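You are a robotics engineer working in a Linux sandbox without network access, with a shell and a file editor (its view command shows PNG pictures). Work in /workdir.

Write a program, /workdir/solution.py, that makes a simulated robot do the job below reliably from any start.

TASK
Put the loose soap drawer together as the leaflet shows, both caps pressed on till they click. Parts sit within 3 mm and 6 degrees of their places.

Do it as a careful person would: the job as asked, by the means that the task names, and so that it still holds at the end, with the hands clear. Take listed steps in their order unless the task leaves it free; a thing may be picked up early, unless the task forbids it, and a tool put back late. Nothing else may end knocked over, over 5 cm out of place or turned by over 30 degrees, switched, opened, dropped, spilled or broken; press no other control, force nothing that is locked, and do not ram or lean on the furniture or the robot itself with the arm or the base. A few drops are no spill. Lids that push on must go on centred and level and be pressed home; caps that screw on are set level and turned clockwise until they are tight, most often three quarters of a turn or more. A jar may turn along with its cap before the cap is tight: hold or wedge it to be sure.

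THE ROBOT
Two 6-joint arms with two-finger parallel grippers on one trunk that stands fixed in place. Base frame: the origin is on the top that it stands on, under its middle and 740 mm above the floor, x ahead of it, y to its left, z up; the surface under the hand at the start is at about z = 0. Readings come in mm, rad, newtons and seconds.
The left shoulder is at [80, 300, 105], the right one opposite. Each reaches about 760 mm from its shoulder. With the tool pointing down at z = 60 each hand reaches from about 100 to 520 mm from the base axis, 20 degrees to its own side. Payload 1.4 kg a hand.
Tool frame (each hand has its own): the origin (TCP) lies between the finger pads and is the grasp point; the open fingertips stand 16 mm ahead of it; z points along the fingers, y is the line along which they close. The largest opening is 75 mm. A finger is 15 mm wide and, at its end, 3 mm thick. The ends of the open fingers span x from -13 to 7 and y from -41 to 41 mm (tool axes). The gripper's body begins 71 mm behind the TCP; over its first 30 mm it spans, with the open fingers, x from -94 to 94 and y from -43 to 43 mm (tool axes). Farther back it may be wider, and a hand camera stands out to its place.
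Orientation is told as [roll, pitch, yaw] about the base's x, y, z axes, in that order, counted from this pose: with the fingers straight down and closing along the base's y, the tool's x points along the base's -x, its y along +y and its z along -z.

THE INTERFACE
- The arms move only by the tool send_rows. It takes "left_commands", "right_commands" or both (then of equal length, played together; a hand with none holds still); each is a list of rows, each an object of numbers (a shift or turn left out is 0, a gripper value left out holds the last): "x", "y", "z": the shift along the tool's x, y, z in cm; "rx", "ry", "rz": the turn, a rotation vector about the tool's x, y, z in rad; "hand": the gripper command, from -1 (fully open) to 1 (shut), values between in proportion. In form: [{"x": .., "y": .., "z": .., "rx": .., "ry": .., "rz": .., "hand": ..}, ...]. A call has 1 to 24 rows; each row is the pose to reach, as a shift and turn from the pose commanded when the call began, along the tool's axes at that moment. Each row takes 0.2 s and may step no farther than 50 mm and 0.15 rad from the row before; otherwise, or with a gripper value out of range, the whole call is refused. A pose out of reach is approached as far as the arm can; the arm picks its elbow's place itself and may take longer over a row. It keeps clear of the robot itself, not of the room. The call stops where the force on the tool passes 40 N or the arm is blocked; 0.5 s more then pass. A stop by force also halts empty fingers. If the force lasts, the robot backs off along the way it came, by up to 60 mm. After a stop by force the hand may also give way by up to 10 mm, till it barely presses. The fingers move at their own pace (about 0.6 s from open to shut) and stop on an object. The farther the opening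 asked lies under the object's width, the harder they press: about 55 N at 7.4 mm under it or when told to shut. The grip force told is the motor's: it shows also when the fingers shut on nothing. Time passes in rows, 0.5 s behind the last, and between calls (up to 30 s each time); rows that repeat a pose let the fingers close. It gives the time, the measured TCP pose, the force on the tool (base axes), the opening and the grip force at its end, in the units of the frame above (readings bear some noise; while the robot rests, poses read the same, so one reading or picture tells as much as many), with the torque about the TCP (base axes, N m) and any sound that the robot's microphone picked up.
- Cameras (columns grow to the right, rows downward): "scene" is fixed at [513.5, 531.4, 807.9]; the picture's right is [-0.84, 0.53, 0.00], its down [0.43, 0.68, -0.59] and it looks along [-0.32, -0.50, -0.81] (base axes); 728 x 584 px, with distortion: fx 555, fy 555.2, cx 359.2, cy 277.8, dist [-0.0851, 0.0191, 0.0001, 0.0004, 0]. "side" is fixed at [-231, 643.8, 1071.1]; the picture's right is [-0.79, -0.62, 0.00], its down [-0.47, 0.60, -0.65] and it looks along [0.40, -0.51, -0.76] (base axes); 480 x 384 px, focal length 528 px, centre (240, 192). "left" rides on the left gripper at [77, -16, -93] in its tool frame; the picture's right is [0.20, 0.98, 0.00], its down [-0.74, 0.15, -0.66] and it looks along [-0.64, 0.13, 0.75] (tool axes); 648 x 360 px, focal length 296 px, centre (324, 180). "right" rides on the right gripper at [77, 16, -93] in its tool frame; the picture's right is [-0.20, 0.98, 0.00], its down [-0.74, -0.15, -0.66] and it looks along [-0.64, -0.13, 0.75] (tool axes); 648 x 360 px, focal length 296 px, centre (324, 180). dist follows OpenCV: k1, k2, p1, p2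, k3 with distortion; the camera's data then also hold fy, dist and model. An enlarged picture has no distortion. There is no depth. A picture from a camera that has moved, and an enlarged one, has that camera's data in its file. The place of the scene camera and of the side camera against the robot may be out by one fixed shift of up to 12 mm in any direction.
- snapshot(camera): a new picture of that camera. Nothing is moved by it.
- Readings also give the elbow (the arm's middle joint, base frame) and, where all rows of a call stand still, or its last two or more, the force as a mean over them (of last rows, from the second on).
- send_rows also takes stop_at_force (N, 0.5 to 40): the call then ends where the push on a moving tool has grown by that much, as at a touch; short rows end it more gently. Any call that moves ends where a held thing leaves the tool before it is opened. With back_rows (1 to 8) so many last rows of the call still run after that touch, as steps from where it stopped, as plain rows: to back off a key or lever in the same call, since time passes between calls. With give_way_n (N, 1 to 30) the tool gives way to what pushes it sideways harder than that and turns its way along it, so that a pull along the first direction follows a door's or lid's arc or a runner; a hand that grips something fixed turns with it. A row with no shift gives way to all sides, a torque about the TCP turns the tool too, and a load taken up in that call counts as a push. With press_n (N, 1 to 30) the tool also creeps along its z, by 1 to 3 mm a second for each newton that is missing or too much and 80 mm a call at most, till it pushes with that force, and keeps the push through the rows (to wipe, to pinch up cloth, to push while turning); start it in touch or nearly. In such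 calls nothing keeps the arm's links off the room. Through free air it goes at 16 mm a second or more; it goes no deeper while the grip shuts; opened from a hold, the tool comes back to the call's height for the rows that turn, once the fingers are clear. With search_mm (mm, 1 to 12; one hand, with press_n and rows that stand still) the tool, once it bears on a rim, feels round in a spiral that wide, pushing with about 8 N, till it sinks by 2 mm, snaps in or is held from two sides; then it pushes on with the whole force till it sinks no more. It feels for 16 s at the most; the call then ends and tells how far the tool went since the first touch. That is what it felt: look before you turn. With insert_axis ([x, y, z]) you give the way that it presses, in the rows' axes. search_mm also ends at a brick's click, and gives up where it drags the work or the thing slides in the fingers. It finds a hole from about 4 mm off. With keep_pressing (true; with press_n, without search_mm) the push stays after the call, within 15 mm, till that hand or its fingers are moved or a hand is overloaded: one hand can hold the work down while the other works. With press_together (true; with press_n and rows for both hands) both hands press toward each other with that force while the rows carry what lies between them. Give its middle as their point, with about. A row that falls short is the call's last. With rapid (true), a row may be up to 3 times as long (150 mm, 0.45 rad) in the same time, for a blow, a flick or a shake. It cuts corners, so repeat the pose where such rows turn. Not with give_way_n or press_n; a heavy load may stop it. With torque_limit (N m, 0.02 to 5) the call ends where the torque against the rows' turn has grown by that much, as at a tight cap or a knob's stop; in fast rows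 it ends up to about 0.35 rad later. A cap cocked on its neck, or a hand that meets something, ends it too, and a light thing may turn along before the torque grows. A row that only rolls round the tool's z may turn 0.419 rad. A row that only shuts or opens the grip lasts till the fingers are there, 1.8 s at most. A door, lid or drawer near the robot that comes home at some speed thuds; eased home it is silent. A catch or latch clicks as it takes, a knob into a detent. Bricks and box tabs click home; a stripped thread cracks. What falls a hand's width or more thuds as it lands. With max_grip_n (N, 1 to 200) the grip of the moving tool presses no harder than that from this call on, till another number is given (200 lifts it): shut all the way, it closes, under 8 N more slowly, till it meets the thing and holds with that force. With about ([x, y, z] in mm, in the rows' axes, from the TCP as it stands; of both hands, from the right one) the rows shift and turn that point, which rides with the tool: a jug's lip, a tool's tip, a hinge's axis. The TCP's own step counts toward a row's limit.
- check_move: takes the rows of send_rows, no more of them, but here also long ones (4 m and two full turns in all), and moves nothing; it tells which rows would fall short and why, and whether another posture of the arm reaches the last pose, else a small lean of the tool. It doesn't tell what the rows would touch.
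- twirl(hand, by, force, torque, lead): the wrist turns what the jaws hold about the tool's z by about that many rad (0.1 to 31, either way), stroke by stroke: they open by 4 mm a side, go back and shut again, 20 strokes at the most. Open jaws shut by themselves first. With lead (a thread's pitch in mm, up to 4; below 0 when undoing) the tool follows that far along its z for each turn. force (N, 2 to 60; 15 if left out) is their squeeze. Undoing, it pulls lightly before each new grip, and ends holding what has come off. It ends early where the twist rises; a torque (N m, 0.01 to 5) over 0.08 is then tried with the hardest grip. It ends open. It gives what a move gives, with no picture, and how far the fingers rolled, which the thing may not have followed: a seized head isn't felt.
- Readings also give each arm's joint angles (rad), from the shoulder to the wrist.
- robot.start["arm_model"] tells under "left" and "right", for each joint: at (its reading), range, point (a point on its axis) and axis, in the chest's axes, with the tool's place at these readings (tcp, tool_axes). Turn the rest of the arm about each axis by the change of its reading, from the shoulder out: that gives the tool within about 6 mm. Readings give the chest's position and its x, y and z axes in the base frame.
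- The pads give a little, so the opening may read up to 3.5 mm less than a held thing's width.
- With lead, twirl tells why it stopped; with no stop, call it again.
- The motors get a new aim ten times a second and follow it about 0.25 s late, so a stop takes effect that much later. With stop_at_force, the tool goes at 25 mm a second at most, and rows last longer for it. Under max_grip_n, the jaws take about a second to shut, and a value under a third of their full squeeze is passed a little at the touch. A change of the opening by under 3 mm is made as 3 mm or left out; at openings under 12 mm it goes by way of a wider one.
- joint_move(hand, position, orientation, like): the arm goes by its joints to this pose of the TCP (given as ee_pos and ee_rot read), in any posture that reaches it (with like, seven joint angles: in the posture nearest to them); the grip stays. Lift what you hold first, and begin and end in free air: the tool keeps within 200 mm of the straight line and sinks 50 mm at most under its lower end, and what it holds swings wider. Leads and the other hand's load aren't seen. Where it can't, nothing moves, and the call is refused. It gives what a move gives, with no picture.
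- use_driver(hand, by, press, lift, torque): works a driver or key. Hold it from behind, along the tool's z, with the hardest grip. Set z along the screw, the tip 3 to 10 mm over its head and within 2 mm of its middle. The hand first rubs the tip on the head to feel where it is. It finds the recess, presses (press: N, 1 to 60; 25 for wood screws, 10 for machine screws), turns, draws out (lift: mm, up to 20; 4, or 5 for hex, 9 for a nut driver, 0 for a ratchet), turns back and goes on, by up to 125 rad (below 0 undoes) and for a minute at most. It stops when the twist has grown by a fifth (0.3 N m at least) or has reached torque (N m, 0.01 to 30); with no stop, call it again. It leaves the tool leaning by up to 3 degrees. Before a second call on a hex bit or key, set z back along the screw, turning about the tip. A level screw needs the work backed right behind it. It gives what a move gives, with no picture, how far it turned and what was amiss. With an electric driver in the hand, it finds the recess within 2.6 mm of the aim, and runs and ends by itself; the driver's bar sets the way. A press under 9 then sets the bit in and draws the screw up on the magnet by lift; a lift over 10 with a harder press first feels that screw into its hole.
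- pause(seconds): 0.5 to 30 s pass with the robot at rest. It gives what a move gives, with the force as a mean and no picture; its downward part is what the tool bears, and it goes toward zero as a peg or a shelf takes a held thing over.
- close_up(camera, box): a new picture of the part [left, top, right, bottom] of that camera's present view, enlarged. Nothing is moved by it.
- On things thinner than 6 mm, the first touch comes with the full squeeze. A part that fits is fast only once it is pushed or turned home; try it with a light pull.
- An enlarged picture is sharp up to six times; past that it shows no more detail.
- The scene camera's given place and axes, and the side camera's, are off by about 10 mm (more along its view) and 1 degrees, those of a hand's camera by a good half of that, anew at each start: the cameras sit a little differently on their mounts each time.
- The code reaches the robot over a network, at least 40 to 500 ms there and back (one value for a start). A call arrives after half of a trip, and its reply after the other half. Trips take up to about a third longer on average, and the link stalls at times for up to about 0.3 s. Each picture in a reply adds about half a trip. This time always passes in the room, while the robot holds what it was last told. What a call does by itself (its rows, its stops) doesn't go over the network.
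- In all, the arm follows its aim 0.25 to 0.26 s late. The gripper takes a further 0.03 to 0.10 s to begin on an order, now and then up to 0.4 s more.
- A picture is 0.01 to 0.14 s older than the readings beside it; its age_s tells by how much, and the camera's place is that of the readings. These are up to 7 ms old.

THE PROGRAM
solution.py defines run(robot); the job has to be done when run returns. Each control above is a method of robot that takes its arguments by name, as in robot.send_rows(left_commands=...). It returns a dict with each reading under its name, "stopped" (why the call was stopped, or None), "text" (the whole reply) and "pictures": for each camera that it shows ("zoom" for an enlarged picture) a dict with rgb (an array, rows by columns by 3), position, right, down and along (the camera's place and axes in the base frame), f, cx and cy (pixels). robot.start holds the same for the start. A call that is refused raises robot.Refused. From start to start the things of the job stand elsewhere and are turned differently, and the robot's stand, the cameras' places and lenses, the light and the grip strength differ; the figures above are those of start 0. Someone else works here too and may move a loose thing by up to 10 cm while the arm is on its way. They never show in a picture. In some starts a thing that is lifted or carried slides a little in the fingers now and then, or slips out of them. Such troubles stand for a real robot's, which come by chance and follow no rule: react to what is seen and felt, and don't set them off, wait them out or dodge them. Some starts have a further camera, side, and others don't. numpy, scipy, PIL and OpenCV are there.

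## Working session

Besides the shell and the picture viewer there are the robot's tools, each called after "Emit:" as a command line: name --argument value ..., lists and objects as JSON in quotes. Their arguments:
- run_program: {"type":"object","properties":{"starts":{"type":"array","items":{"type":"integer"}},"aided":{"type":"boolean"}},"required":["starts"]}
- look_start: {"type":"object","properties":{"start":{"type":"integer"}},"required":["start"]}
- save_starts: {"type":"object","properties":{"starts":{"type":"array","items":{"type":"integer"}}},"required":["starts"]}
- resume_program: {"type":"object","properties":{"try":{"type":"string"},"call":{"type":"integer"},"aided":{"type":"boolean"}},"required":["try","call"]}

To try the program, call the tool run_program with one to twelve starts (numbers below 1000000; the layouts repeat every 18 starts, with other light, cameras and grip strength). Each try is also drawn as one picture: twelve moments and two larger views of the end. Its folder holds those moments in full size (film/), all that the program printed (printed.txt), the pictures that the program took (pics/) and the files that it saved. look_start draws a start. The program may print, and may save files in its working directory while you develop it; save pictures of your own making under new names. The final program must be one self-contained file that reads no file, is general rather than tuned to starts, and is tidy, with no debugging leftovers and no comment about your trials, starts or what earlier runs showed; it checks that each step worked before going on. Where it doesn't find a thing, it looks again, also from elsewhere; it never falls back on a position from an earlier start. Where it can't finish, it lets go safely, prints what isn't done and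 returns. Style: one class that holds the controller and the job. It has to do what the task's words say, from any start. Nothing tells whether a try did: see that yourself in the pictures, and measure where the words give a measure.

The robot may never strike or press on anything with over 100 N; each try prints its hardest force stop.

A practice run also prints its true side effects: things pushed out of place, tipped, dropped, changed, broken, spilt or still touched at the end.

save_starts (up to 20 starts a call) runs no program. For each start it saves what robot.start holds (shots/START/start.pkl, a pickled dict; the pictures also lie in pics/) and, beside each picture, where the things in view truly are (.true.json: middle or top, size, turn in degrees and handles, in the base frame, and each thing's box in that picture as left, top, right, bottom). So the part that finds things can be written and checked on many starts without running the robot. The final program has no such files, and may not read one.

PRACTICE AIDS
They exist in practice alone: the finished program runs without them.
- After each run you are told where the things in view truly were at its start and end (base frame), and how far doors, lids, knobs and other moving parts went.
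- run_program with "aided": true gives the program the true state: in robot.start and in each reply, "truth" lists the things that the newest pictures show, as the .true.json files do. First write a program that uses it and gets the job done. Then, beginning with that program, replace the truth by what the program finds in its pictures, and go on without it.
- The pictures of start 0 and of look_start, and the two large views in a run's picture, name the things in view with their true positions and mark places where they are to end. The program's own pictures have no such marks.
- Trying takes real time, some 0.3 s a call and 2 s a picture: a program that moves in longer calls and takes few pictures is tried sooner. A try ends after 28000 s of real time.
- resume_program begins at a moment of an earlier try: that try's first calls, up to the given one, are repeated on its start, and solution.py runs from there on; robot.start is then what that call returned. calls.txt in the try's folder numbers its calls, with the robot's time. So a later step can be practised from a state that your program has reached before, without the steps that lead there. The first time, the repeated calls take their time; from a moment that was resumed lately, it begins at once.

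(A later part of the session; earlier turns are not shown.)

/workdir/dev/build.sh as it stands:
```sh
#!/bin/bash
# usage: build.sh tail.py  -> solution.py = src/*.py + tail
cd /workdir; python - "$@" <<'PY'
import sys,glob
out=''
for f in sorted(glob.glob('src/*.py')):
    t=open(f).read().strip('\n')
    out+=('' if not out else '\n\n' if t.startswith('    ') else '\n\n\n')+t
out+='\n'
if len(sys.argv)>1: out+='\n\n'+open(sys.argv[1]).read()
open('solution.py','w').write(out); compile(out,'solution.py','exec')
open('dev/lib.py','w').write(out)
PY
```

```bash
cd /workdir && sed -n 1,420p solution.py
```

```text
"""Puts a washing machine's soap drawer together with two arms.

The kit's shapes are known, their places are not. Things are found by their colour, and their edges are then fitted
to the pictures. The drawer on its board is also the gauge for the arms and cameras, whose readings are off.
Each part is inspected, taken, lined up over its seat by sight, lowered by feel and checked before the next one.
"""
from contextlib import suppress
from types import SimpleNamespace as Record

import cv2
import numpy as np
from scipy.spatial import ConvexHull

EX, EY, EZ = np.eye(3)
DOWN = np.diag([-1.0, 1.0, -1.0])
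CHANCE = np.random.default_rng(0)


# ---------------------------------------------------------------- poses

def unit(v):
    return v / np.maximum(np.linalg.norm(v, axis=-1, keepdims=True), 1e-9)


def turn(vector):
    """Rotation matrices of rotation vectors."""
    v = np.asarray(vector, float)
    angle = np.linalg.norm(v, axis=-1)[..., None, None]
    k = unit(v)
    cross = np.zeros(v.shape + (3,))
    cross[..., [2, 0, 1], [1, 2, 0]] = k
    cross[..., [1, 2, 0], [2, 0, 1]] = -k
    return np.eye(3) + np.sin(angle) * cross + (1 - np.cos(angle)) * cross @ cross


def turn_vector(rotation):
    return cv2.Rodrigues(np.ascontiguousarray(rotation[:3, :3]))[0].ravel()


def pose(place=(0, 0, 0), rotation=np.eye(3)):
    place = np.asarray(place, float)
    out = np.zeros(np.broadcast_shapes(place.shape[:-1], rotation.shape[:-2]) + (4, 4))
    out[..., :3, :3], out[..., :3, 3], out[..., 3, 3] = rotation, place, 1
    return out


def inverse(frame):
    back = np.swapaxes(frame[..., :3, :3], -1, -2)
    return pose(-(back @ frame[..., :3, 3:])[..., 0], back)


def apply(frame, points):
    return points @ np.swapaxes(frame[..., :3, :3], -1, -2) + frame[..., None, :3, 3]


def shifted(frame, shift):
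    return pose(frame[..., :3, 3] + shift, frame[..., :3, :3])


def nudged(frame, step):
    """The frame shifted by step[:3] and turned about its own origin by step[3:], in outer axes."""
    return pose(frame[..., :3, 3] + step[..., :3], turn(step[..., 3:]) @ frame[..., :3, :3])


def step_to(frame, goal):
    return np.r_[goal[:3, 3] - frame[:3, 3], turn_vector(goal[:3, :3] @ frame[:3, :3].T)]


def spread(mm, degrees):
    """Covariance of a step."""
    return np.diag(np.r_[np.ones(3) * mm, np.radians(np.ones(3) * degrees)] ** 2)


# ---------------------------------------------------------------- shapes

def box(x0, x1, y0, y1, z0, z1, bevel=0.3):
    return Record(kind="box", low=np.array([min(x0, x1), min(y0, y1), z0], float),
                  high=np.array([max(x0, x1), max(y0, y1), z1], float), bevel=bevel)


def rod(x, y, radius, z0, z1, bevel=1.0):
    return Record(kind="rod", low=np.array([x - radius, y - radius, z0], float),
                  high=np.array([x + radius, y + radius, z1], float), bevel=bevel)


def hull(corners):
    corners = np.array(corners, float)
    return Record(kind="hull", low=corners.min(0), high=corners.max(0), corners=corners,
                  planes=np.unique(ConvexHull(corners).equations.round(6), axis=0))


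def line_edge(a, b, side1, side2, bevel=0.0):
    """Rows of edge samples: point, tangent, the two faces' normals, bevel radius."""
    a, b = np.array(a, float), np.array(b, float)
    length = np.linalg.norm(b - a)
    count = max(int(length / 1.5), 1)
    rim = min(bevel + 0.5, length / 2)
    at = rim + (length - 2 * rim) * (np.arange(count)[:, None] + 0.5) / count
    return np.c_[a + unit(b - a) * at, np.tile(np.r_[unit(b - a), side1, side2, bevel], (count, 1))]


def ring_edge(x, y, z, radius, up=0, bevel=0.0, flat=False):
    """A circle about z: a rim that faces up or down, a mark on an end face, or a groove."""
    angle = np.linspace(0, 2 * np.pi, int(radius * 4.2), endpoint=False)
    out = np.c_[np.cos(angle), np.sin(angle), 0 * angle]
    end = np.tile(EZ * up, (len(out), 1))
    return np.c_[out * radius + [x, y, z], np.cross(EZ, out), end if up else out,
                 end if flat else out, np.full(len(out), bevel)]


def solid_edges(solid):
    low, high = solid.low, solid.high
    if solid.kind == "rod":
        (x, y, _), radius = (low + high) / 2, (high[0] - low[0]) / 2
        flank = line_edge((x, y, low[2] + 1), (x, y, high[2] - 1), 0 * EZ, 0 * EZ)
        flanks = [np.c_[flank[:, :-1], np.full(len(flank), side * radius)] for side in (1, -1)]
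        return flanks + [ring_edge(x, y, low[2], radius, -1, solid.bevel),
                         ring_edge(x, y, high[2], radius, 1, solid.bevel)]
    edges = []
    if solid.kind == "box":
        for along in range(3):
            i, j = (along + 1) % 3, (along + 2) % 3
            for si, sj in ((1, 1), (1, -1), (-1, 1), (-1, -1)):
                a = low.copy()
                a[i], a[j] = (high if si > 0 else low)[i], (high if sj > 0 else low)[j]
                b = a + np.eye(3)[along] * (high - low)
                edges.append(line_edge(a, b, np.eye(3)[i] * si, np.eye(3)[j] * sj, solid.bevel))
        return edges
    on = np.abs(solid.corners @ solid.planes[:, :3].T + solid.planes[:, 3]) < 1e-3
    for i, j in zip(*np.triu_indices(len(solid.planes), 1)):
        ends = solid.corners[on[:, i] & on[:, j]]
        if len(ends) == 2:
            edges.append(line_edge(*ends, solid.planes[i, :3], solid.planes[j, :3]))
    return edges


def gaps(solids, points):
    """Signed distance from points to the nearest of the solids."""
    least = np.full(points.shape[:-1], np.inf)
    for solid in solids:
        if solid.kind == "hull":
            gap = (points @ solid.planes[:, :3].T + solid.planes[:, 3]).max(-1)
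        else:
            half = (solid.high - solid.low) / 2
            x, y, z = np.moveaxis(np.abs(points - solid.low - half), -1, 0)
            if solid.kind == "rod":
                x, y, z = np.hypot(x, y) - half[0], -half[1], z - half[2]
            else:
                x, y, z = x - half[0], y - half[1], z - half[2]
            gap = np.sqrt(np.maximum(x, 0) ** 2 + np.maximum(y, 0) ** 2 + np.maximum(z, 0) ** 2)
            gap += np.minimum(np.maximum(np.maximum(x, y), z), 0)
        least = np.minimum(least, gap)
    return least


def ray_depths(solids, origin, rays, shrink=0.0):
    """How far along each ray, in its own lengths, the first of the solids is met."""
    nearest = np.full(len(rays), np.inf)
    rays = np.where(np.abs(rays) < 1e-9, 1e-9, rays)
    steep = (1 / rays).T
    for solid in solids:
        if solid.kind == "hull":
            rate = solid.planes[:, :3] @ rays.T
            rate[np.abs(rate) < 1e-9] = 1e-9
            at = -(solid.planes[:, :3] @ origin + solid.planes[:, 3] + shrink)[:, None] / rate
            enter, leave = np.where(rate < 0, at, 0).max(0), np.where(rate > 0, at, np.inf).min(0)
        else:
            inset = shrink + 0.3 * solid.bevel * (shrink > 0)
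            a = (solid.low + inset - origin)[:, None] * steep
            b = (solid.high - inset - origin)[:, None] * steep
            enter, leave = np.minimum(a, b).max(0), np.maximum(a, b).min(0)
            if solid.kind == "rod":
                off = origin[:2] - (solid.low + solid.high)[:2] / 2
                square = rays[:, 0] ** 2 + rays[:, 1] ** 2
                middle = -(rays[:, :2] @ off) / square
                radius = (solid.high[0] - solid.low[0]) / 2 - inset
                chord = middle ** 2 - (off @ off - radius ** 2) / square
                chord = np.sign(chord) * np.sqrt(np.abs(chord))
                enter, leave = np.maximum(enter, middle - chord), np.minimum(leave, middle + chord)
        nearest = np.where((enter < leave) & (enter > 0) & (enter < nearest), enter, nearest)
    return nearest


def shape(colour, solids, marks=(), plain=(), bulk=None):
    """A rigid thing: its solids and the edges that show on it. Plain solids show no edges.
    The bulk is a rough stand-in for the solids."""
    rows = np.vstack([edge for solid in solids for edge in solid_edges(solid)])
    solids = list(solids) + list(plain)
    point, tangent, side1, side2 = np.split(rows[:, :12], 4, axis=1)
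    flank = ~side1.any(1)
    filled = [gaps(solids, point + 0.2 * (a * side1 + b * side2)) < 0 for a, b in ((1, -1), (-1, 1), (1, 1))]
    count = np.sum(filled, axis=0)
    hollow = (count == 2) & ~(filled[0] & filled[1]) & ~flank
    rows[hollow & filled[0], 6:9] *= -1
    rows[hollow & filled[1], 9:12] *= -1
    rows[hollow, 12] = 0
    kept = (count == 0) | hollow | flank
    order = np.flatnonzero(kept)
    rows = np.vstack([rows[kept], *marks])
    hollow = np.r_[hollow[kept], np.zeros(len(rows) - len(order), bool)]
    low, high = np.min([s.low for s in solids], 0), np.max([s.high for s in solids], 0)
    return Record(colour=colour, solids=solids, bulk=bulk or solids, edges=rows, hollow=hollow, low=low, high=high,
                  mark=np.arange(len(rows)) >= len(order), middle=(low + high) / 2,
                  radius=np.linalg.norm(high - low) / 2, lot=np.arange(len(rows)) * 0.618034 % 1)


# ---------------------------------------------------------------- the kit
# Millimetres. The drawer's frame has its origin under the drawer's middle, x toward its back and z up.
# Each part's frame has its origin at its foot and lies parallel to the drawer's when the part is seated.

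def pair(x0, x1, y0, y1, z0, z1, bevel=0.3, x=None, y=None):
    """Two boxes, mirrored about the given x or y and counted from there."""
    if x is not None:
        return [box(x + side * x0, x + side * x1, y0, y1, z0, z1, bevel) for side in (1, -1)]
    return [box(x0, x1, y + side * y0, y + side * y1, z0, z1, bevel) for side in (1, -1)]


def tray(length, width, wall, foot, floor, top):
    return [*pair(-length, length, width - wall, width, foot, top, y=0),
            *pair(length - wall, length, wall - width, width - wall, foot, top, x=0),
            box(wall - length, length - wall, wall - width, width - wall, foot, floor)]


def plate(length, width):
    """A divider's wall with the lead-in at its foot."""
    return [hull([(x * (length - cut), y * (width - cut), z)
                  for x in (1, -1) for y in (1, -1) for z, cut in ((0, 1.4), (1.5, 0), (55, 0))])]


def bored(radius, height, bore, ends, groove=None):
    marks = [ring_edge(0, 0, height * (up > 0), bore, up, flat=True) for up in ends]
    return [rod(0, 0, radius, 0, height)], marks + ([ring_edge(0, 0, groove, radius)] if groove else [])


def kit_shapes():
    flange = hull([(x, y, z) for y in (-82, 82) for x, z in
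                   ((-95, 0), (-92, 0), (-92, 57.8), (-93.5, 60), (-94.5, 60), (-95, 57.8))])
    drawer = [flange, box(92, 95, -75, 75, 0, 60), *pair(-92, 92, 72, 75, 0, 60, y=0), box(-92, 92, -72, 72, 0, 4),
              *pair(-92, -87, 2.25, 5.35, 4, 52.3, 0.1, y=-12), *pair(87, 92, 2.25, 5.35, 4, 52.3, 0.1, y=-12),
              *pair(2.25, 5.35, -72, -67, 4, 52.3, 0.1, x=-22), *pair(2.25, 5.35, 67, 72, 4, 52.3, 0.1, x=50),
              rod(-30, 32, 4, 4, 50, 1.5), rod(75, 32, 8, 4, 38, 0.6), rod(75, 32, 4, 38, 47, 1.5)]
    clips = [*pair(-62, -38, 75.3, 87.7, 0, 10, 2, y=0), *pair(58, 82, 75.3, 87.7, 0, 10, 2, y=0),
             box(95.5, 107.7, -30, 30, 0, 10, 2), *pair(-26, 14, 2.3, 8.6, 0, 12, 1, y=145),
             *pair(2.3, 8.6, 230, 270, 0, 12, 1, x=50), *pair(2.3, 8.6, 230, 270, 0, 12, 1, x=-30),
             *pair(7.5, 13.6, -270, -170, 0, 12, 1, x=90)]
    long, short, gate = plate(91.6, 2), plate(2, 28.6), plate(2, 40.5)
    ribs = pair(2.2, 5.4, 2, 7, 2.7, 48, 0.1, x=50) + pair(2.2, 5.4, -7, -2, 2.7, 48, 0.1, x=-22)
    cup = tray(53.2, 26.2, 3, 1.4, 4.3, 40) + [box(-22, -16, -14, 14, 4.3, 54, 1), rod(25, 0, 8, 4.3, 12, 0.6),
                                               rod(25, 0, 5, 12, 36, 1.5)]
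    panel = [box(-14, 0, -88, 88, 0, 70, 2.5), box(0, 2.8, -70, 70, 60, 63),
             *pair(0, 3.8, 82.6, 88, 5.5, 56.3, y=0), *pair(3.8, 7, 77, 88, 5.5, 56.3, y=0)]
    sieve = [box(-28.7, 28.7, -26.3, 26.3, 1, 5.2, 0.5), rod(0, 0, 6, 5.2, 52)]
    sheet = hull([(x, y, z) for y in (-210, 210) for x, z in ((-96, 1), (-94, 0), (41, 264), (39, 265))])
    prop = hull([(x, y, z) for y in (-200, 200) for x, z in ((-93, 0), (96, 0), (39, 255))])
    return {"table": shape("wood", [box(-480, 365, -520, 650, -52, -12)]),
            "mast": shape("black", [rod(0, 0, 50, 0, 110), rod(0, 0, 24, 110, 900)]),
            "leaflet": shape("white", [sheet], plain=[prop], bulk=[prop]),
            "drawer": shape("white", drawer),
            "board": shape("grey", [box(-145, 125, -330, 330, -12, 0, 1.5)]),
            "clips": shape("black", clips),
            "long divider": shape("purple", long + ribs, bulk=long),
            "liquid gate": shape("blue", gate),
            "short divider": shape("purple", short),
            "softener cup": shape("pink", cup, plain=[box(-52, 52, -25, 25, 0, 1.4)],
                                  bulk=[box(-53.2, 53.2, -26.2, 26.2, 0, 40)]),
            "siphon cap": shape("blue", *bored(9.5, 42, 5.5, [-1], 26)),
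            "prewash sieve": shape("teal", sieve, plain=[box(-27.7, 27.7, -25.3, 25.3, 0, 1)], bulk=sieve),
            "release catch": shape("green", *bored(9, 20, 4.5, [-1], 10)),
            "level float": shape("red", *bored(12, 22.2, 5.4, [-1, 1])),
            "front panel": shape("white", panel, bulk=panel[:1])}


SHAPES = kit_shapes()


# ---------------------------------------------------------------- pictures

# For each colour: its hue in degrees, its full saturation, and how much a miss in hue counts.
HUES = {"purple": (-93, 0.44, 1.1), "blue": (-143, 0.62, 1.4), "pink": (-17, 0.36, 1.6), "teal": (178, 0.62, 1.1),
        "red": (0, 0.79, 1.6), "green": (113, 0.47, 0.6), "wood": (30, 0.40, 1.6)}
LIGHT, SHADE = 0.03, 0.25       # what an edge of the wrong colours counts for in plain light, and elsewhere


def likeness(rgb, colour):
    """From 0 to 1: how well pixels match a colour."""
    red, green, blue = rgb[..., 0], rgb[..., 1], rgb[..., 2]
    bright = np.maximum(np.maximum(red, green), blue)
    if colour == "black":
        return np.clip(1.4 - bright / 100, 0, 1)
    u, v = (red - (green + blue) / 2) / (bright + 12), 0.866 * (green - blue) / (bright + 12)
    if colour == "grey":
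        return 1 - likeness(rgb, "wood")
    if colour == "white":
        return np.clip(bright / 200, 0, 1.2) * np.clip(1.5 - 3.5 * np.hypot(u, v), 0, 1)
    hue, saturation, strictness = HUES[colour]
    cos, sin = float(np.cos(np.radians(hue))), float(np.sin(np.radians(hue)))
    match = (u * cos + v * sin - strictness * np.abs(v * cos - u * sin)) / saturation
    return np.clip(2.2 * match - (0.75 if colour == "blue" else 0.4), 0, 1)


def body(name, form, frame, doubt=None):
    """A shape or camera at a pose. With a doubt (a covariance), a fit may move it.
    Its benefit is what an edge counts for although the colours do not match."""
    return Record(name=name, form=form, pose=frame, doubt=doubt, benefit=LIGHT)


def unspun(doubt, item, frame):
    """The doubt about a part's pose, without the spin of a round one about its own axis."""
    keep = np.eye(6)
    keep[3:, 3:] -= 0.999 * np.outer(frame[:3, 2], frame[:3, 2]) * item.round
    return keep @ doubt @ keep


def pinched(doubt, tool):
    """The doubt about a held part's pose: it slides and turns between the pads, but hardly across them."""
    across, keep = np.outer(tool[:3, 1], tool[:3, 1]), np.eye(6)
    keep[:3, :3] -= 0.5 * across
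    keep[3:, 3:] = 0.4 * np.eye(3) + 0.6 * across
    return keep @ doubt @ keep


def camera_pose(picture):
    axes = np.c_[picture["right"], picture["down"], picture["along"]]
    u, _, v = np.linalg.svd(axes)
    return pose(picture["position"], u @ v)


def view(picture, gains, camera, arms=(), riders=()):
    """A picture, with the bodies of the arms as they stood; riders are given in the camera's frame."""
    rgb = cv2.GaussianBlur(np.asarray(picture["rgb"], np.float32), (0, 0), 0.7) * gains
    return Record(rgb=rgb, camera=camera, f=picture["f"], size=np.array(rgb.shape[1::-1]),
                  centre=np.array([picture["cx"], picture["cy"]]) - 0.5, arms=list(arms), riders=list(riders))


def blockers(seen):
    return seen.arms + [body(rider.name, rider.form, seen.camera.pose @ rider.pose) for rider in seen.riders]


def project(seen, points):
    local = (points - seen.camera.pose[:3, 3]) @ seen.camera.pose[:3, :3]
    depth = np.maximum(local[..., 2], 1.0)
    return local[..., :2] / depth[..., None] * seen.f + seen.centre, depth


def pixel_rays(seen, pixels):
    return np.c_[(pixels - seen.centre) / seen.f, np.ones(len(pixels))] @ seen.camera.pose[:3, :3].T


def in_frame(seen, pixels, rim=3):
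    return ((pixels >= rim) & (pixels <= seen.size - 1 - rim)).all(-1)


def cast(bodies, origin, rays, shrink=0.0):
    """Depth and index of the first body on each ray."""
    depth, which = np.full(len(rays), np.inf), np.full(len(rays), -1)
    ways = unit(rays)
    for index, thing in enumerate(bodies):
        axes = thing.pose[:3, :3]
        middle = axes @ thing.form.middle + thing.pose[:3, 3] - origin
        reach = middle @ middle - thing.form.radius ** 2
        near = np.flatnonzero(ways @ middle > (np.sqrt(reach) if reach > 0 else -np.inf))
        if len(near):
            hit = ray_depths(thing.form.solids, (origin - thing.pose[:3, 3]) @ axes, rays[near] @ axes, shrink)
            closer = hit < depth[near]
            depth[near[closer]], which[near[closer]] = hit[closer], index
    return depth, which


def outline(seen, thing, scene, pitch=9.0, most=450):
    """Samples of the thing's edges that the view shows, with their places and normals in the picture."""
    form, axes, eye = thing.form, thing.pose[:3, :3], seen.camera.pose[:3, 3]
    pixel, depth = project(seen, apply(thing.pose, form.edges[:, :3]))
    index = np.flatnonzero((depth > 25) & in_frame(seen, pixel, -60))
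    share = 1.5 * seen.f / depth[index] / pitch
    share *= np.clip(60 / (form.radius * seen.f / depth[index]), 1, 3)
    share *= min(1.0, 2 * most / max(np.minimum(share, 1).sum(), 1))
    index = index[form.lot[index] < share]
    if len(index) < 3:
        return Record(index=index)
    point, tangent, side1, side2 = np.split(form.edges[index, :12], 4, axis=1)
    bevel = form.edges[index, 12:]
    sight = unit((eye - thing.pose[:3, 3]) @ axes - point)
    facing1, facing2 = (side1 * sight).sum(1), (side2 * sight).sum(1)
    flank, both = ~side1.any(1), side1 + side2
    out = unit(np.cross(tangent, sight))
    out *= np.where((out * both).sum(1, keepdims=True) < 0, -1, 1)
    rim = flank | ((facing1 * facing2 < 0) & ~form.hollow[index])
    point = point + bevel * (np.where(rim[:, None], out, unit(both)) - both)
    out[flank] *= np.sign(bevel[flank])
    world = apply(thing.pose, point)
    pixel, depth = project(seen, world)
    along = project(seen, world + 0.1 * tangent @ axes.T)[0] - pixel
    normal = unit(along)[:, ::-1] * [1, -1]
    normal *= np.sign(((project(seen, world + 0.1 * out @ axes.T)[0] - pixel) * normal).sum(1, keepdims=True) + 1e-12)
    keep = (rim | (np.minimum(facing1, facing2) > np.where(form.mark[index], 0.2, 0.06))) & in_frame(seen, pixel)
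    keep &= np.linalg.norm(along, axis=1) > 0.02 * seen.f / depth
    keep, scene = np.flatnonzero(keep), scene + blockers(seen)
    keep = keep[cast(scene, eye, pixel_rays(seen, pixel[keep]), 0.12)[0] > depth[keep] - 1.0]
    beyond = cast(scene, eye, pixel_rays(seen, pixel[keep] + 3 * normal[keep]))[1]
    alike = np.array([other.form.colour == form.colour for other in scene] + [False])
    return Record(seen=seen, thing=thing, index=index[keep], point=point[keep], pixel=pixel[keep],
                  normal=normal[keep], depth=depth[keep], rim=rim[keep], free=rim[keep] & ~alike[beyond],
                  soft=np.where(rim[keep], 0.0, 0.4 * np.abs(bevel[keep, 0])))


def profiles(line, reach):
    """Edge strength across each sample, from -reach to reach pixels."""
    steps = np.arange(-reach - 3, reach + 4, dtype=np.float32)
    across = (line.pixel[:, None] + steps[:, None] * line.normal[:, None]).astype(np.float32)
    tangent = (line.normal[:, None, ::-1] * [1, -1]).astype(np.float32)
    rgb = sum(cv2.remap(line.seen.rgb, across + k * tangent, None, cv2.INTER_LINEAR, borderMode=cv2.BORDER_REPLICATE)
              for k in (-2.0, 0.0, 2.0)) / 3
    change = np.linalg.norm(rgb[:, 4:-2] - rgb[:, 2:-4], axis=2)
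    strength = change ** 2 / (change ** 2 + 9.0 ** 2)
    like = likeness(rgb, line.thing.form.colour)
    inside, outside = like[:, :-6], like[:, 6:]
    if line.thing.form.colour in HUES:
        gate = np.where(line.free[:, None], np.clip(2 * (inside - outside), line.thing.benefit, 1),
                        np.clip(np.minimum(inside, outside), line.thing.benefit, 0.6))
    else:
```

```bash
cd /workdir && cat src/i_job.py
```

```text
    # ------------------------------------------------------------ choosing a way

    def seat_of(self, item):
        return self.world[item.host].pose @ item.seat

    def best_way(self, item, options, least):
        """The cheapest way to a part's seat from one of the options: an arm, its holds, their widths and costs.

        The part is seated straight away, or by the other hand, or after it is set down and taken anew."""
        obstacles, seat = self.scene(item.name) + [OUTSIDE], self.seat_of(item)
        best = Record(cost=np.inf)

        def offer(cost, arm, index, step, *details):
            nonlocal best
            if cost < best.cost:
                best = Record(cost=cost, arm=arm, index=index, step=step, details=details)

        def offer_put(arm, holds, widths, costs, goal, step):
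            some = np.flatnonzero(costs < best.cost - 0.5)
            if len(some):
                cost, early = put_costs(arm, item, holds[some], widths[some], goal, obstacles, least)
                cost += costs[some, None] + item.setbacks * CHANCE.random(cost.shape) + early * (step == self.set_down)
                index, twin = np.unravel_index(cost.argmin(), cost.shape)
                offer(cost[index, twin], arm, some[index], step, goal @ item.symmetry[twin], early[index, twin])

        for option in options:
            offer_put(*option, seat, self.insert)
        floor = min(costs.min() for *_, costs in options)
        if best.cost < floor + 4.5:
            return best
        ends = {arm.hand: put_costs(arm, item, item.grips, item.widths, seat, obstacles)[0].min(1) for arm in self.arms}
        for arm, holds, widths, costs in options:
            taker = self.other(arm)
            onward = ends[taker.hand] + item.costs + 2.5
            for index in np.argsort(costs)[:30]:
                if costs[index] + onward.min() > best.cost - 0.5:
                    break
                cost = costs[index] + partner_costs(item, arm, holds[index], widths[index], taker, onward)
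                for grip, twin in list(zip(*np.unravel_index(np.argsort(cost, axis=None), cost.shape)))[:3]:
                    if cost[grip, twin] < best.cost - 0.2:
                        hold = item.symmetry[twin] @ item.grips[grip]
                        station = meeting(arm, taker, inverse(holds[index]) @ hold, obstacles)
                        if station is not None:
                            offer(cost[grip, twin], arm, index, self.hand_over, station, hold, item.widths[grip])
        if best.cost > floor + 6:
            for price, place in resting_places(item, item.rests, self.world["drawer"].pose, obstacles, 40):
                onward = min((pick_costs(arm, item, place, obstacles, np.isfinite(ends[arm.hand])).min(1)
                              + ends[arm.hand]).min() for arm in self.arms)
                for arm, holds, widths, costs in options:
                    offer_put(arm, holds, widths, costs + min(onward, 16) + price + 2.5, place, self.set_down)
        if best.cost == np.inf:
            raise Setback(f"there is no way to bring the {item.name} to its seat")
        return best

    # ------------------------------------------------------------ handling a part

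    def pick_up(self, item):
        thing, obstacles = self.world[item.name], self.scene(item.name) + [OUTSIDE]
        costs = [pick_costs(arm, item, thing.pose, obstacles) for arm in self.arms]
        costs = [cost + item.setbacks * CHANCE.random(cost.shape) for cost in costs]
        if not np.isfinite(costs).any():
            return self.work_free(item)
        options = [(arm, item.grips, item.widths, cost.min(1)) for arm, cost in zip(self.arms, costs)]
        way = self.best_way(item, options, 1.5)
        twin = costs[way.arm is self.arms[1]][way.index].argmin()
        self.take(way.arm, item, item.symmetry[twin] @ item.grips[way.index], item.widths[way.index])
        self.lift(way.arm)

    def work_free(self, item):
        """Deals with a part that none of its usual grips reaches: takes it with a tight grip,
        or draws it to where one fits, or takes out a seated part that is in the way."""
        frame, seated = self.world[item.name].pose, [each.name for each in self.parts if each.name in self.seated]
        choices = [[name] for name in seated if name in ("liquid gate", "short divider", "prewash sieve")]
        choices += [seated] * (bool(seated) and "siphon cap" not in seated)
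        for gone in [[]] + choices * int(self.in_drawer(item)):
            obstacles = [thing for thing in self.scene(item.name) if thing.name not in gone] + [OUTSIDE]
            for shifts in (np.zeros((1, 3)), free_shifts(item, frame, obstacles)):
                found = max((tight_grip(arm, item, frame, shifts, obstacles) for arm in self.arms),
                            key=lambda grip: grip.merit)
                if found.margin < min(0.25 * item.setbacks, 2) * CHANCE.random():
                    continue
                if gone:
                    return self.pick_up(next(each for each in self.parts if each.name == gone[-1]))
                if found.shift.any():
                    item.setbacks += 1
                    return self.drag(item, found.shift)
                self.take(found.arm, item, found.grip, found.width, found.aim)
                return self.lift(found.arm)
        raise Setback(f"the {item.name} cannot be taken where it lies")

    def lift(self, arm):
        """Raises a held part straight up until it is clear of what is round it."""
        item, heights = arm.held.item, np.arange(LIFT, 85, 5)
        balls = placed(shifted(self.world[item.name].pose, np.outer(heights, EZ)), item.balls)
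        room = clearance(balls, self.scene(item.name), 9)
        self.back_off(arm, heights[np.argmax(room - 0.03 * heights)] * EZ, pace=5, stop_at_force=25)

    def take(self, arm, item, grip, width, tight=None):
        """Closes a hand on a part that lies somewhere or is in the other hand.

        In a tight place the hand opens less and comes to the given pose on the part instead of the grip."""
        thing, giver = self.world[item.name], self.holder(item)
        aim, gap = (grip, PICK_GAP) if tight is None else (tight, DROP_GAP)
        opening, doubt = min(width + gap, WIDEST), spread(1.2, 1.5) if item.views or giver else spread(2, 3)

        def before(back):
            return thing.pose @ aim @ pose(np.multiply.outer(back, -EZ))

        hovers = eased(arm, before(HOVER * np.array([1, 1.3, 1.6])))
        room = room_at(arm, hovers, opening, self.scene(item.name), 9) - 99 * (leeway(joints_for(arm, hovers)) < 0.02)
        item.views, item.clicked = None, False
        self.travel(arm, joints_for(arm, hovers[room.argmax()]), opening)
        if tight is not None:
            self.glide(arm, hovers[room.argmax()] @ pose(3 * EZ))
        for back in (HOVER / 3, 0):
            if giver:
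                lens, marks = self.lens(arm.hand), self.bodies(giver)[:2]
                views = frozen([self.shoot(self.lens(giver.hand), self.middle(thing), item.form.radius + 10)]
                               if back else [])
            else:
                lens, marks = self.glance(arm) if back else self.lens(arm.hand), self.landmarks()
                views = [lens] * bool(back)
            views.append(self.shoot(lens, before(-PAD)[:3, 3], min(item.form.radius + 14, 55)))
            if self.measure(item, views, doubt if back else spread(0.8, 0.6), marks, True) > 7 and not giver:
                raise Setback(f"the {item.name} has moved")
            if not back:
                self.settle(arm, before(HOVER / 4), 0.5 + gap / 12)
            self.glide(arm, before(back), 5, stop_at_force=10)
            if self.miss(arm, before(back)) > (8 if back else 4.5):
                raise Setback(f"the {arm.hand} hand has met something on its way to the {item.name}")
        self.settle(arm, before(0), 1.3)
        self.set_fingers(arm, 0)
        if not max(width - 4.5, 0.3 * width) < arm.width < width + 2.5:
            self.set_fingers(arm, opening)
            raise Setback(f"the {arm.hand} hand has not got hold of the {item.name}")
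        self.seated.discard(item.name)
        off = inverse(grip) @ inverse(thing.pose) @ self.tool(arm)
        hold = grip @ pose(off[:3, 3] * [1, 0, 1], turn(turn_vector(off) * EY))
        arm.held = Record(item=item, width=width, hold=hold, setbacks=item.setbacks)

    def let_go(self, arm, shift):
        width, arm.held = arm.held.width, None
        self.set_fingers(arm, min(width + DROP_GAP, WIDEST))
        self.back_off(arm, shift)

    def hand_over(self, giver, item, station, grip, width):
        taker = self.other(giver)
        self.park(taker)
        self.travel(giver, joints_for(giver, station))
        self.take(taker, item, grip, width)
        self.let_go(giver, -HOVER * self.tool(giver)[:3, 2])
        self.park(giver)

    def set_down(self, arm, item, place, early):
        """Lays a part down in the open."""
        self.travel(arm, joints_for(arm, shifted(place, 35 * EZ) @ arm.held.hold))
        lens = self.glance(arm)
        self.carry(arm)
        zoom = self.shoot(lens, self.middle(self.world[item.name]), item.form.radius + 10)
        with suppress(Setback):
            self.measure(item, [lens, zoom], spread(1.5, 2.5), self.landmarks())
        self.glide(arm, shifted(place, 18 * EZ) @ arm.held.hold, stop_at_force=10)
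        self.settle(arm, shifted(place, 15 * EZ) @ arm.held.hold, 1.3)
        for force in (5, 9):
            if self.height(item, place) > early + 3:
                self.glide(arm, shifted(place, (early - 1) * EZ) @ arm.held.hold, 3, touching=True, stop_at_force=force)
        self.let_go(arm, self.way_up(arm))

    def put_aside(self, arm):
        """Stands a held part in its rack or lays it down, if it can be as it lies still."""
        item, drawer, ways = arm.held.item, self.world["drawer"].pose, []
        obstacles, level = self.scene(item.name) + [OUTSIDE], levelled(item.form, self.world[item.name].pose)[0]
        places = [(price + extra, place) for extra, rests in ((2, item.rests), (8, level[None, :3, :3]))
                  for price, place in resting_places(item, rests, drawer, obstacles, 120)]
        if item.rack:
            places += [(0, place) for place in drawer @ pose(item.rack) @ item.lookalikes
                       if clearance(placed(shifted(place, EZ), item.balls), obstacles) > -0.5]
        for price, place in places:
            cost, early = put_costs(arm, item, arm.held.hold[None], np.array([arm.held.width]), place, obstacles, -0.5)
            ways.append((price + cost.min(), place @ item.symmetry[cost.argmin()], early.flat[cost.argmin()]))
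        cost, *way = min(ways, key=lambda way: way[0], default=[np.inf])
        if cost == np.inf:
            raise Setback(f"there is no place to lay the {item.name} down")
        self.set_down(arm, item, *way)

    def watch(self, arm, item, seat):
        """Brings the other hand's camera to where it sees a part go in, from another side than the arm's own."""
        sites = apply(seat, item.sites + (item.entry + 3) * EZ)
        own, across = unit((self.tool(arm) @ arm.mount)[:3, 3] - sites.mean(0)), self.tool(arm)[:3, 1]
        other, near = self.other(arm), 130 + 0.5 * np.ptp(sites, axis=0).max()

        def judge(eyes):
            sight = unit(eyes - sites.mean(0))
            return (3 * np.abs(sight @ own) + 8 * np.maximum(0.45 - np.abs(sight @ across), 0) + sight[:, 2]
                    + np.linalg.norm(eyes - sites.mean(0), axis=1) / 150)

        points = np.repeat(sites, 3, axis=0) + CHANCE.normal(size=(3 * len(sites), 3)) * [5, 5, 1]
        if self.look_from(other, points, near, near + 150, judge, item.name, (0.45, 1.3), 0):
            self.glance(other)
        return [arm.hand, other.hand, *self.fixed]

    def offset(self, item, goal):
        """How far a part is to the side of a pose, at its foot and by a third at its crown."""
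        frame, points = self.world[item.name].pose, np.vstack([item.sites, item.crown / 3])
        return np.linalg.norm((apply(frame, points) - apply(goal, points))[:, :2], axis=1).max()

    def height(self, item, seat):
        return self.world[item.name].pose[2, 3] - seat[2, 3]

    def insert(self, arm, item, seat, early):
        """Lines the held part up over its seat by sight, lowers it in and lets go."""
        self.travel(arm, joints_for(arm, shifted(seat, (max(item.entry, 40) + 10) * EZ) @ arm.held.hold))
        self.glance(arm)
        self.carry(arm)
        cameras = self.watch(arm, item, seat)
        self.measure(item, self.close_views(item, cameras), spread(2, 3), self.landmarks())
        self.glide(arm, shifted(seat, (item.entry + 7) * EZ) @ arm.held.hold, 5, stop_at_force=10)
        self.measure(item, self.close_views(item, cameras), spread(0.8, 1), self.landmarks())
        clicks = self.clicks
        self.lower(arm, item, seat, early or 3.5 * item.cap, cameras)
        for force in (16, 22, 30) if item.cap and not early else ():
            if self.clicks == clicks:
                self.push(arm, self.height(item, seat), force)
        item.clicked = self.clicks > clicks
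        self.let_go(arm, self.way_up(arm))
        self.world[item.name].pose = seat
        views = self.close_views(item, cameras)
        self.measure(item, views, spread(1.5, 2), self.landmarks())
        item.views = views if len({seen.camera.name for seen in views}) > 1 else None

    def lower(self, arm, item, seat, floor, cameras):
        """Lowers a part past its rims to a height. Where it is caught, it is raised a little and lined up anew."""
        caught = 0
        while caught < 6:
            rim = max((rim for rim in item.rims if floor < rim < self.height(item, seat) + 2.5), default=None)
            for lap in range(0 if rim is None else 6):
                if self.offset(item, seat) < 0.7 + 0.15 * lap and self.height(item, seat) < rim + 6:
                    break
                self.glide(arm, shifted(seat, (rim + 2.5) * EZ) @ arm.held.hold, 3, stop_at_force=8)
            goal = floor if rim is None else max(rim - 5, floor)
            self.glide(arm, shifted(seat, goal * EZ) @ arm.held.hold, 4 if rim is None else 2,
                       touching=True, stop_at_force=8 + 2 * caught)
            if self.height(item, seat) > goal + 2.5 and not (item.cap and self.height(item, seat) < 6.5):
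                caught += 1
                if caught > 2 and self.height(item, seat) < min(item.rims) - 8:
                    return
                self.back_off(arm, 4 * EZ)
                self.measure(item, self.close_views(item, cameras), spread(1.2, 2), self.landmarks())
            elif goal == floor:
                return
        if self.height(item, seat) > min(item.rims) - 2:
            raise Setback(f"the {item.name} does not go in")

    def push(self, arm, gap, force):
        """Pushes straight down across a gap until the soft arm bears with a force."""
        self.back_off(arm, -(gap + 0.7 * force + 3) * EZ, pace=2.5, touching=True, stop_at_force=force)

    def poise(self, item, spots, shift):
        """Brings the shut fingertips of the better placed hand just over one of the spots on a part.

        Gives that hand's arm, and its pose on the spot."""
        obstacles, item.views = self.scene(item.name) + [OUTSIDE], None
        choices = [(arm, *press_poses(arm, spots, shift, obstacles)) for arm in self.arms]
        arm, tools, costs = min(choices, key=lambda choice: choice[2].min())
        if costs.min() == np.inf:
            raise Setback(f"the {item.name} cannot be reached")
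        tool = tools[costs.argmin()]
        self.travel(arm, joints_for(arm, eased(arm, shifted(tool, max(25, 85 - tool[2, 3]) * EZ))), 0)
        self.glance(arm)
        self.glide(arm, shifted(tool, 8 * EZ), stop_at_force=10)
        self.settle(arm, shifted(tool, 6 * EZ), 1.3)
        return arm, tool

    def press(self, item, proud):
        """Presses a part that stands proud of its seat home."""
        thing, clicks = self.world[item.name], self.clicks
        arm, _ = self.poise(item, apply(thing.pose, item.crown[None]), 0 * EZ)
        self.push(arm, proud + 6, 30 if item.cap else 6 + 6 * item.presses)
        item.clicked = item.cap and self.clicks > clicks
        thing.pose = shifted(thing.pose, -proud * EZ)
        self.back_off(arm, self.way_up(arm))

    def drag(self, item, shift):
        """Draws a part along with the shut fingertips lightly on top of it."""
        thing = self.world[item.name]
        above, rays = self.middle(thing) + 500 * EZ, np.outer([0, 4, 8], unit(shift)) - 500 * EZ
        arm, tool = self.poise(item, above + np.minimum(cast([thing], above, rays)[0], 1)[:, None] * rays, shift)
        start = shifted(tool, -2 * EZ)
        self.glide(arm, start, 2, touching=True, stop_at_force=15)
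        self.glide(arm, shifted(start, shift + 6 * unit(shift)), 3, start, touching=True, stop_at_force=25)
        thing.pose = shifted(thing.pose, (self.tool(arm) - start)[:3, 3] * [1, 1, 0])
        self.back_off(arm, self.way_up(arm))

    def misfit(self, item):
        """How far a part stands proud of its seat, how far to the side of it, and by how many degrees it is turned."""
        frames, seat = self.world[item.name].pose @ item.symmetry, self.seat_of(item)
        cosine = (np.einsum("nij,ij->n", frames[:, :3, :3], seat[:3, :3]) - 1) / 2
        frame = frames[cosine.argmax()]
        cosine = frame[:3, 2] @ seat[:3, 2] if item.round else cosine.max()
        shift = (apply(frame, item.form.middle[None]) - apply(seat, item.form.middle[None]))[0]
        return shift[2], np.linalg.norm(shift[:2]), np.degrees(np.arccos(min(cosine, 1)))

    def sits(self, item):
        """Whether a part's last views show it in its seat about as well as anywhere. If so, it is taken to be there."""
        thing, (proud, aside, turned) = self.world[item.name], self.misfit(item)
        if np.hypot(proud, aside) > 6 or turned > 9 or (item.cap and item.presses < 2):
            return False
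        seated = self.refit(item, item.views, self.seat_of(item), item.play)
        if seated.score > thing.score - 0.06 or (np.hypot(proud, aside) < 1.6 and turned < 3):
            self.world[item.name] = seated
            return True
        return False

    # ------------------------------------------------------------ the job

    def advance(self, item, due):
        """Takes the next step with a part: toward its seat if it is due, or else out of the way."""
        arm = self.holder(item)
        if arm and (not due or item.setbacks > arm.held.setbacks + 2):
            self.put_aside(arm)
        elif arm:
            way = self.best_way(item, [(arm, arm.held.hold[None], np.array([arm.held.width]), np.zeros(1))], -0.5)
            way.step(arm, item, *way.details)
        elif item.clicked:
            self.world[item.name].pose = self.seat_of(item)
            self.seated.add(item.name)
        elif self.missing():
            for each in self.arms:
                self.park(each)
            self.find_parts([self.shoot(self.lens(name)) for name in self.fixed])
        elif not item.views:
            self.inspect(item)
        elif self.sits(item):
            self.seated.add(item.name)
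        else:
            proud, aside, turned = self.misfit(item)
            item.presses += 1
            if -3 < proud < min(item.rims) - 2 and aside < 4 and turned < 8 and item.presses < 4:
                self.press(item, max(proud, 0))
            else:
                item.presses = 0
                self.pick_up(item)

    def get_clear(self):
        """Draws the hands back from whatever they are close to."""
        for arm in sorted(self.arms, key=lambda arm: bool(arm.held)):
            if clearance(arm_balls(arm, arm.joints, arm.width, self.load(arm)), self.obstacles(arm), 20) > 12:
                continue
            if arm.held:
                self.lift(arm)
            else:
                self.back_off(arm, -30 * self.tool(arm)[:3, 2], stop_at_force=15)

    def attempt(self, step, *details):
        """Takes a step and tells whether it worked. After a setback the hands are drawn clear."""
        setbacks = (Setback, self.robot.Refused, np.linalg.LinAlgError)
        try:
            step(*details)
            return True
        except setbacks as setback:
            print(setback)
        try:
            self.get_clear()
        except setbacks as setback:
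            print(setback)
        return False

    def assemble(self):
        """Seats the loose parts in their order, unless one gives too much trouble. Tells whether all sit.

        A part that lies in the drawer before its turn is dealt with first."""
        for _ in range(250):
            if not (loose := self.loose()):
                break
            strays = [item for item in loose[1:] if self.in_drawer(item)]
            item = ([item for item in loose if self.holder(item)] + strays + loose)[0]
            if item.setbacks > 16:
                break
            if not self.attempt(self.advance, item, item is loose[0] and not strays):
                item.setbacks, item.views = item.setbacks + 1, None
        return not self.loose()

    def check_all(self):
        """Looks into the drawer with both hands' cameras, and takes up again what is no longer in its seat."""
        points, views = apply(self.world["drawer"].pose, CHANCE.uniform([-95, -70, 60], [90, 70, 70], (12, 3))), []
        for arm in self.arms:
            if self.look_from(arm, points, 220, 340, steep=(1.0, 1.45), opening=0):
                views.append(self.shoot(self.glance(arm), points.mean(0), 115))
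        for item in self.parts:
            found = self.refit(item, views, self.world[item.name].pose, spread(2, 2))
            moved = np.linalg.norm(self.middle(found) - self.middle(self.world[item.name]))
            if moved > 3 or (found.count > 40 and found.score < 0.45):
                self.seated.discard(item.name)
                item.views, item.clicked = None, False

    def run(self):
        if any(self.attempt(self.survey) for _ in range(3)):
            for lap in range(3):
                if not self.assemble() or lap == 2:
                    break
                if self.attempt(self.check_all) and not self.loose():
                    break
        for arm in self.arms:
            if arm.held:
                any(self.attempt(self.put_aside, arm) for _ in range(3))
            any(self.attempt(self.park, arm) for _ in range(3))
        undone = ", ".join(item.name for item in self.loose())
        print(f"Not done: {undone}" if undone else "The soap drawer is put together.")


def run(robot):
    SoapDrawerJob(robot).run()
```

```bash
cd /workdir && ls; ls -d */ ; ls runs 2>/dev/null | tail -30; cat dev/b.sh
```

```text
dev
log.txt
pics
runs
shots
solution.py
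src
start0
tools_view.py
v
dev/
pics/
runs/
shots/
src/
start0/
v/
026_start243
026_start244
026_start245
026_start247
026_start248
027_start9
028_start252
028_start253
028_start254
028_start255
028_start256
028_start257
028_start258
028_start259
028_start262
028_start264
028_start265
028_start268
029_start260
029_start261
029_start263
029_start266
029_start267
029_start269
029_start278
029_start279
029_start281
029_start284
029_start285
029_start287
#!/bin/bash
cd /workdir; cat dev/tail_log.py dev/tail_$1.py > /tmp/tail.py; dev/build.sh; cp dev/lib.py /tmp/lib.py; dev/build.sh /tmp/tail.py; cp /tmp/lib.py dev/lib.py
```

```bash
cd /workdir && ls runs/029_start284 | head -20; ls runs/029_start284/film | head -30; tail -30 runs/029_start284/printed.txt | cut -c1-400; grep -n "def kit_parts" -A70 solution.py | head -120
```

```text
calls.txt
ck108.pkl
ck132.pkl
ck139.pkl
ck149.pkl
ck176.pkl
ck184.pkl
ck194.pkl
ck21.pkl
ck216.pkl
ck222.pkl
ck235.pkl
ck247.pkl
ck268.pkl
ck27.pkl
ck275.pkl
ck284.pkl
ck306.pkl
ck312.pkl
ck322.pkl
00_0s.png
01_29s.png
02_81s.png
03_127s.png
04_172s.png
05_216s.png
06_270s.png
07_343s.png
08_426s.png
09_529s.png
10_654s.png
11_791s.png
791 The soap drawer is put together.
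seated 9 cpu 120
1089:def kit_parts():
1090-    """The loose parts in the leaflet's order."""
1091-    def flips(name):
1092-        middle = (SHAPES[name].bulk[0].low + SHAPES[name].bulk[0].high) / 2
1093-        return (spins(2, EZ, middle)[:, None] @ spins(2, EX, middle)).reshape(-1, 4, 4)
1094-
1095-    def ends(name):
1096-        return spins(2, EX, SHAPES[name].middle)
1097-
1098-    def wall(half):
1099-        return (grips(EX, 4, (0, 0, 43, 0), (0, 0, 48, 0.7), (0, 0, 10, 1),
1100-                      (0, half - 10, 28, 1), (0, 10 - half, 28, 1), (0, half - 12, 45, 1.2), (0, 12 - half, 45, 1.2))
1101-                + grips(EZ, 55, *[(x, y, 27.5, 1.5) for x in (-3.5, 3.5) for y in (0, half - 12, 12 - half)]))
1102-
1103-    def tube(width, length, *heights):
1104-        return (grips(EY, width, *[(0, 0, z, cost) for z, cost in heights])
1105-                + grips(EY, width, *[(0, 0, z, cost + 1.2) for z, cost in heights], pad=13.5)
1106-                + [row for row in grips(EZ, length, (0, 0, length / 2, 1.5), pad=12) if row[0][0, 2] > 0.99])
1107-
1108-    long = (grips(EY, 4, (8, 0, 43, 0), (-3, 0, 43, 0), (20, 0, 43, 0.3), (32, 0, 43, 0.8),
1109-                  (-45, 0, 43, 1.2), (8, 0, 10, 1))
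1110-            + grips(EZ, 55, *[(x, y, 27.5, abs(x) / 30) for x in (-45, 0, 25) for y in (-3, 0, 3)]))
1111-    cup = (grips(EX, 6, (-19, 0, 44, 0), (-19, 0, 48, 0.8))
1112-           + grips(EY, 52.4, *[(x, 0, z, 1 + abs(x) / 40) for x in (-35, 0, 35) for z in (10, 30)])
1113-           + grips(EZ, 38.6, *[(x, y, 20.7, 2.5) for x in (-40, 5) for y in (-28, 28)]))
1114-    sieve = [row for spin in spins(24)[:12]
1115-             for row in grips(spin[:3, 1], 12, (0, 0, 43, 0), (0, 0, 47.5, 0.7), (0, 0, 22, 1))]
1116-    sieve += grips(EY, 52.6, (0, 0, 2, 2)) + grips(EX, 57.4, (0, 0, 2, 2))
1117-    panel = (grips(EX, 16.8, *[(-5.6, y, z, abs(y) / 30 + (z - 59) / 6) for y in (-25, 0, 25) for z in (59, 62)])
1118-             + grips(EX, 14, (-7, 0, 12, 1), (-7, 55, 35, 3), (-7, -55, 35, 3))
1119-             + grips(EZ, 70, *[(-7, y, 35, 2) for y in (-25, 0, 25)]))
1120-    half, full, up, slots = spins(2), spins(24), 0 * EZ, [56, 48.3]
1121-    return [part("long divider", (0, -12, 4), slots, spins(1), flips("long divider"), long,
1122-                 [EX, -EX], [(88, 0, 0), (-88, 0, 0)], (0, 0, 55), rack=(-10, 145, 0)),
1123-            part("liquid gate", (50, 31, 4), slots, half, ends("liquid gate"), wall(40.5),
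1124-                 [EY], [(0, 37, 0), (0, -37, 0)], (0, 0, 55), rack=(-30, 250, 0)),
1125-            part("short divider", (-22, -43, 4), slots, half, spins(4, EX, SHAPES["short divider"].middle), wall(28.6),
1126-                 [EY], [(0, 26, 0), (0, -26, 0)], (0, 0, 55), rack=(50, 250, 0)),
1127-            part("softener cup", (37.7, -43.8, 4), slots, spins(1), flips("softener cup"), cup,
1128-                 [up], [(50, 0, 0), (-50, 0, 0)], (-19, 0, 54), 0.8),
1129-            part("siphon cap", (25, 0, 12), [24], full, ends("siphon cap"),
1130-                 tube(19, 42, (32, 0), (36, 0.6), (21, 0.3), (10, 0.2), (4, 1)),
1131-                 [up, EX], [(0, 0, 0)], (0, 0, 42), cap=True, host="softener cup"),
1132-            part("prewash sieve", (-57.2, -43.8, 4), slots, half, spins(4)[:2], sieve,
1133-                 [up], [(25, 0, 0), (-25, 0, 0)], (0, 0, 52), 0.8),
1134-            part("release catch", (75, 32, 38), [9], full, ends("release catch"),
1135-                 tube(18, 20, (12, 0), (15, 0.4), (17.5, 1.2), (8, 0), (5, 0.4), (2.5, 1.2)),
1136-                 [up, EX], [(0, 0, 0)], (0, 0, 20), cap=True),
1137-            part("level float", (-30, 32, 4), [46], (full[:, None] @ ends("level float")).reshape(-1, 4, 4), spins(1),
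1138-                 tube(24, 22.2, (13, 0), (16.5, 0.4), (19.5, 1.2)), [up, EX], [(0, 0, 0)], (0, 9, 22.2), 0.8),
1139-            part("front panel", (-95.2, 0, 1.8), [58.2, 52.7], spins(1), flips("front panel"), panel,
1140-                 [up, -EY], [(3, 82, 5), (3, -82, 5)], (-7, 0, 70), rack=(97, -220, 0))]
1141-
1142-
1143-def strain(arm, tools):
1144-    """Cost of holding the tool in each of several poses, given along the first axis."""
1145-    room = leeway(joints_for(arm, tools)).min(0)
1146-    return np.where(room > 0.04, 0.08 / np.maximum(room, 0.04), np.inf)
1147-
1148-
1149-def slant(tools):
1150-    lean = np.arccos(np.clip(-tools[..., 2, 2], -1, 1))
1151-    return np.where(lean < 1.05, (lean / 0.55) ** 2, np.inf)
1152-
1153-
1154-def crowding(room, least=0.8):
1155-    return np.where(room > least, 0.12 * np.maximum(5 - room, 0) ** 2, np.inf)
1156-
1157-
1158-def room_at(arm, tools, widths, obstacles, most=5.0):
1159-    return room_for(arm, joints_for(arm, tools), widths, obstacles + arm.neighbour, most)
```

```bash
cd /workdir && ls runs/029_start284 | grep -v "^ck\|^m[0-9]"
```

```text
calls.txt
film
film.png
fp21.pkl
i1.pkl
log.txt
pics
printed.txt
solution.py
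```

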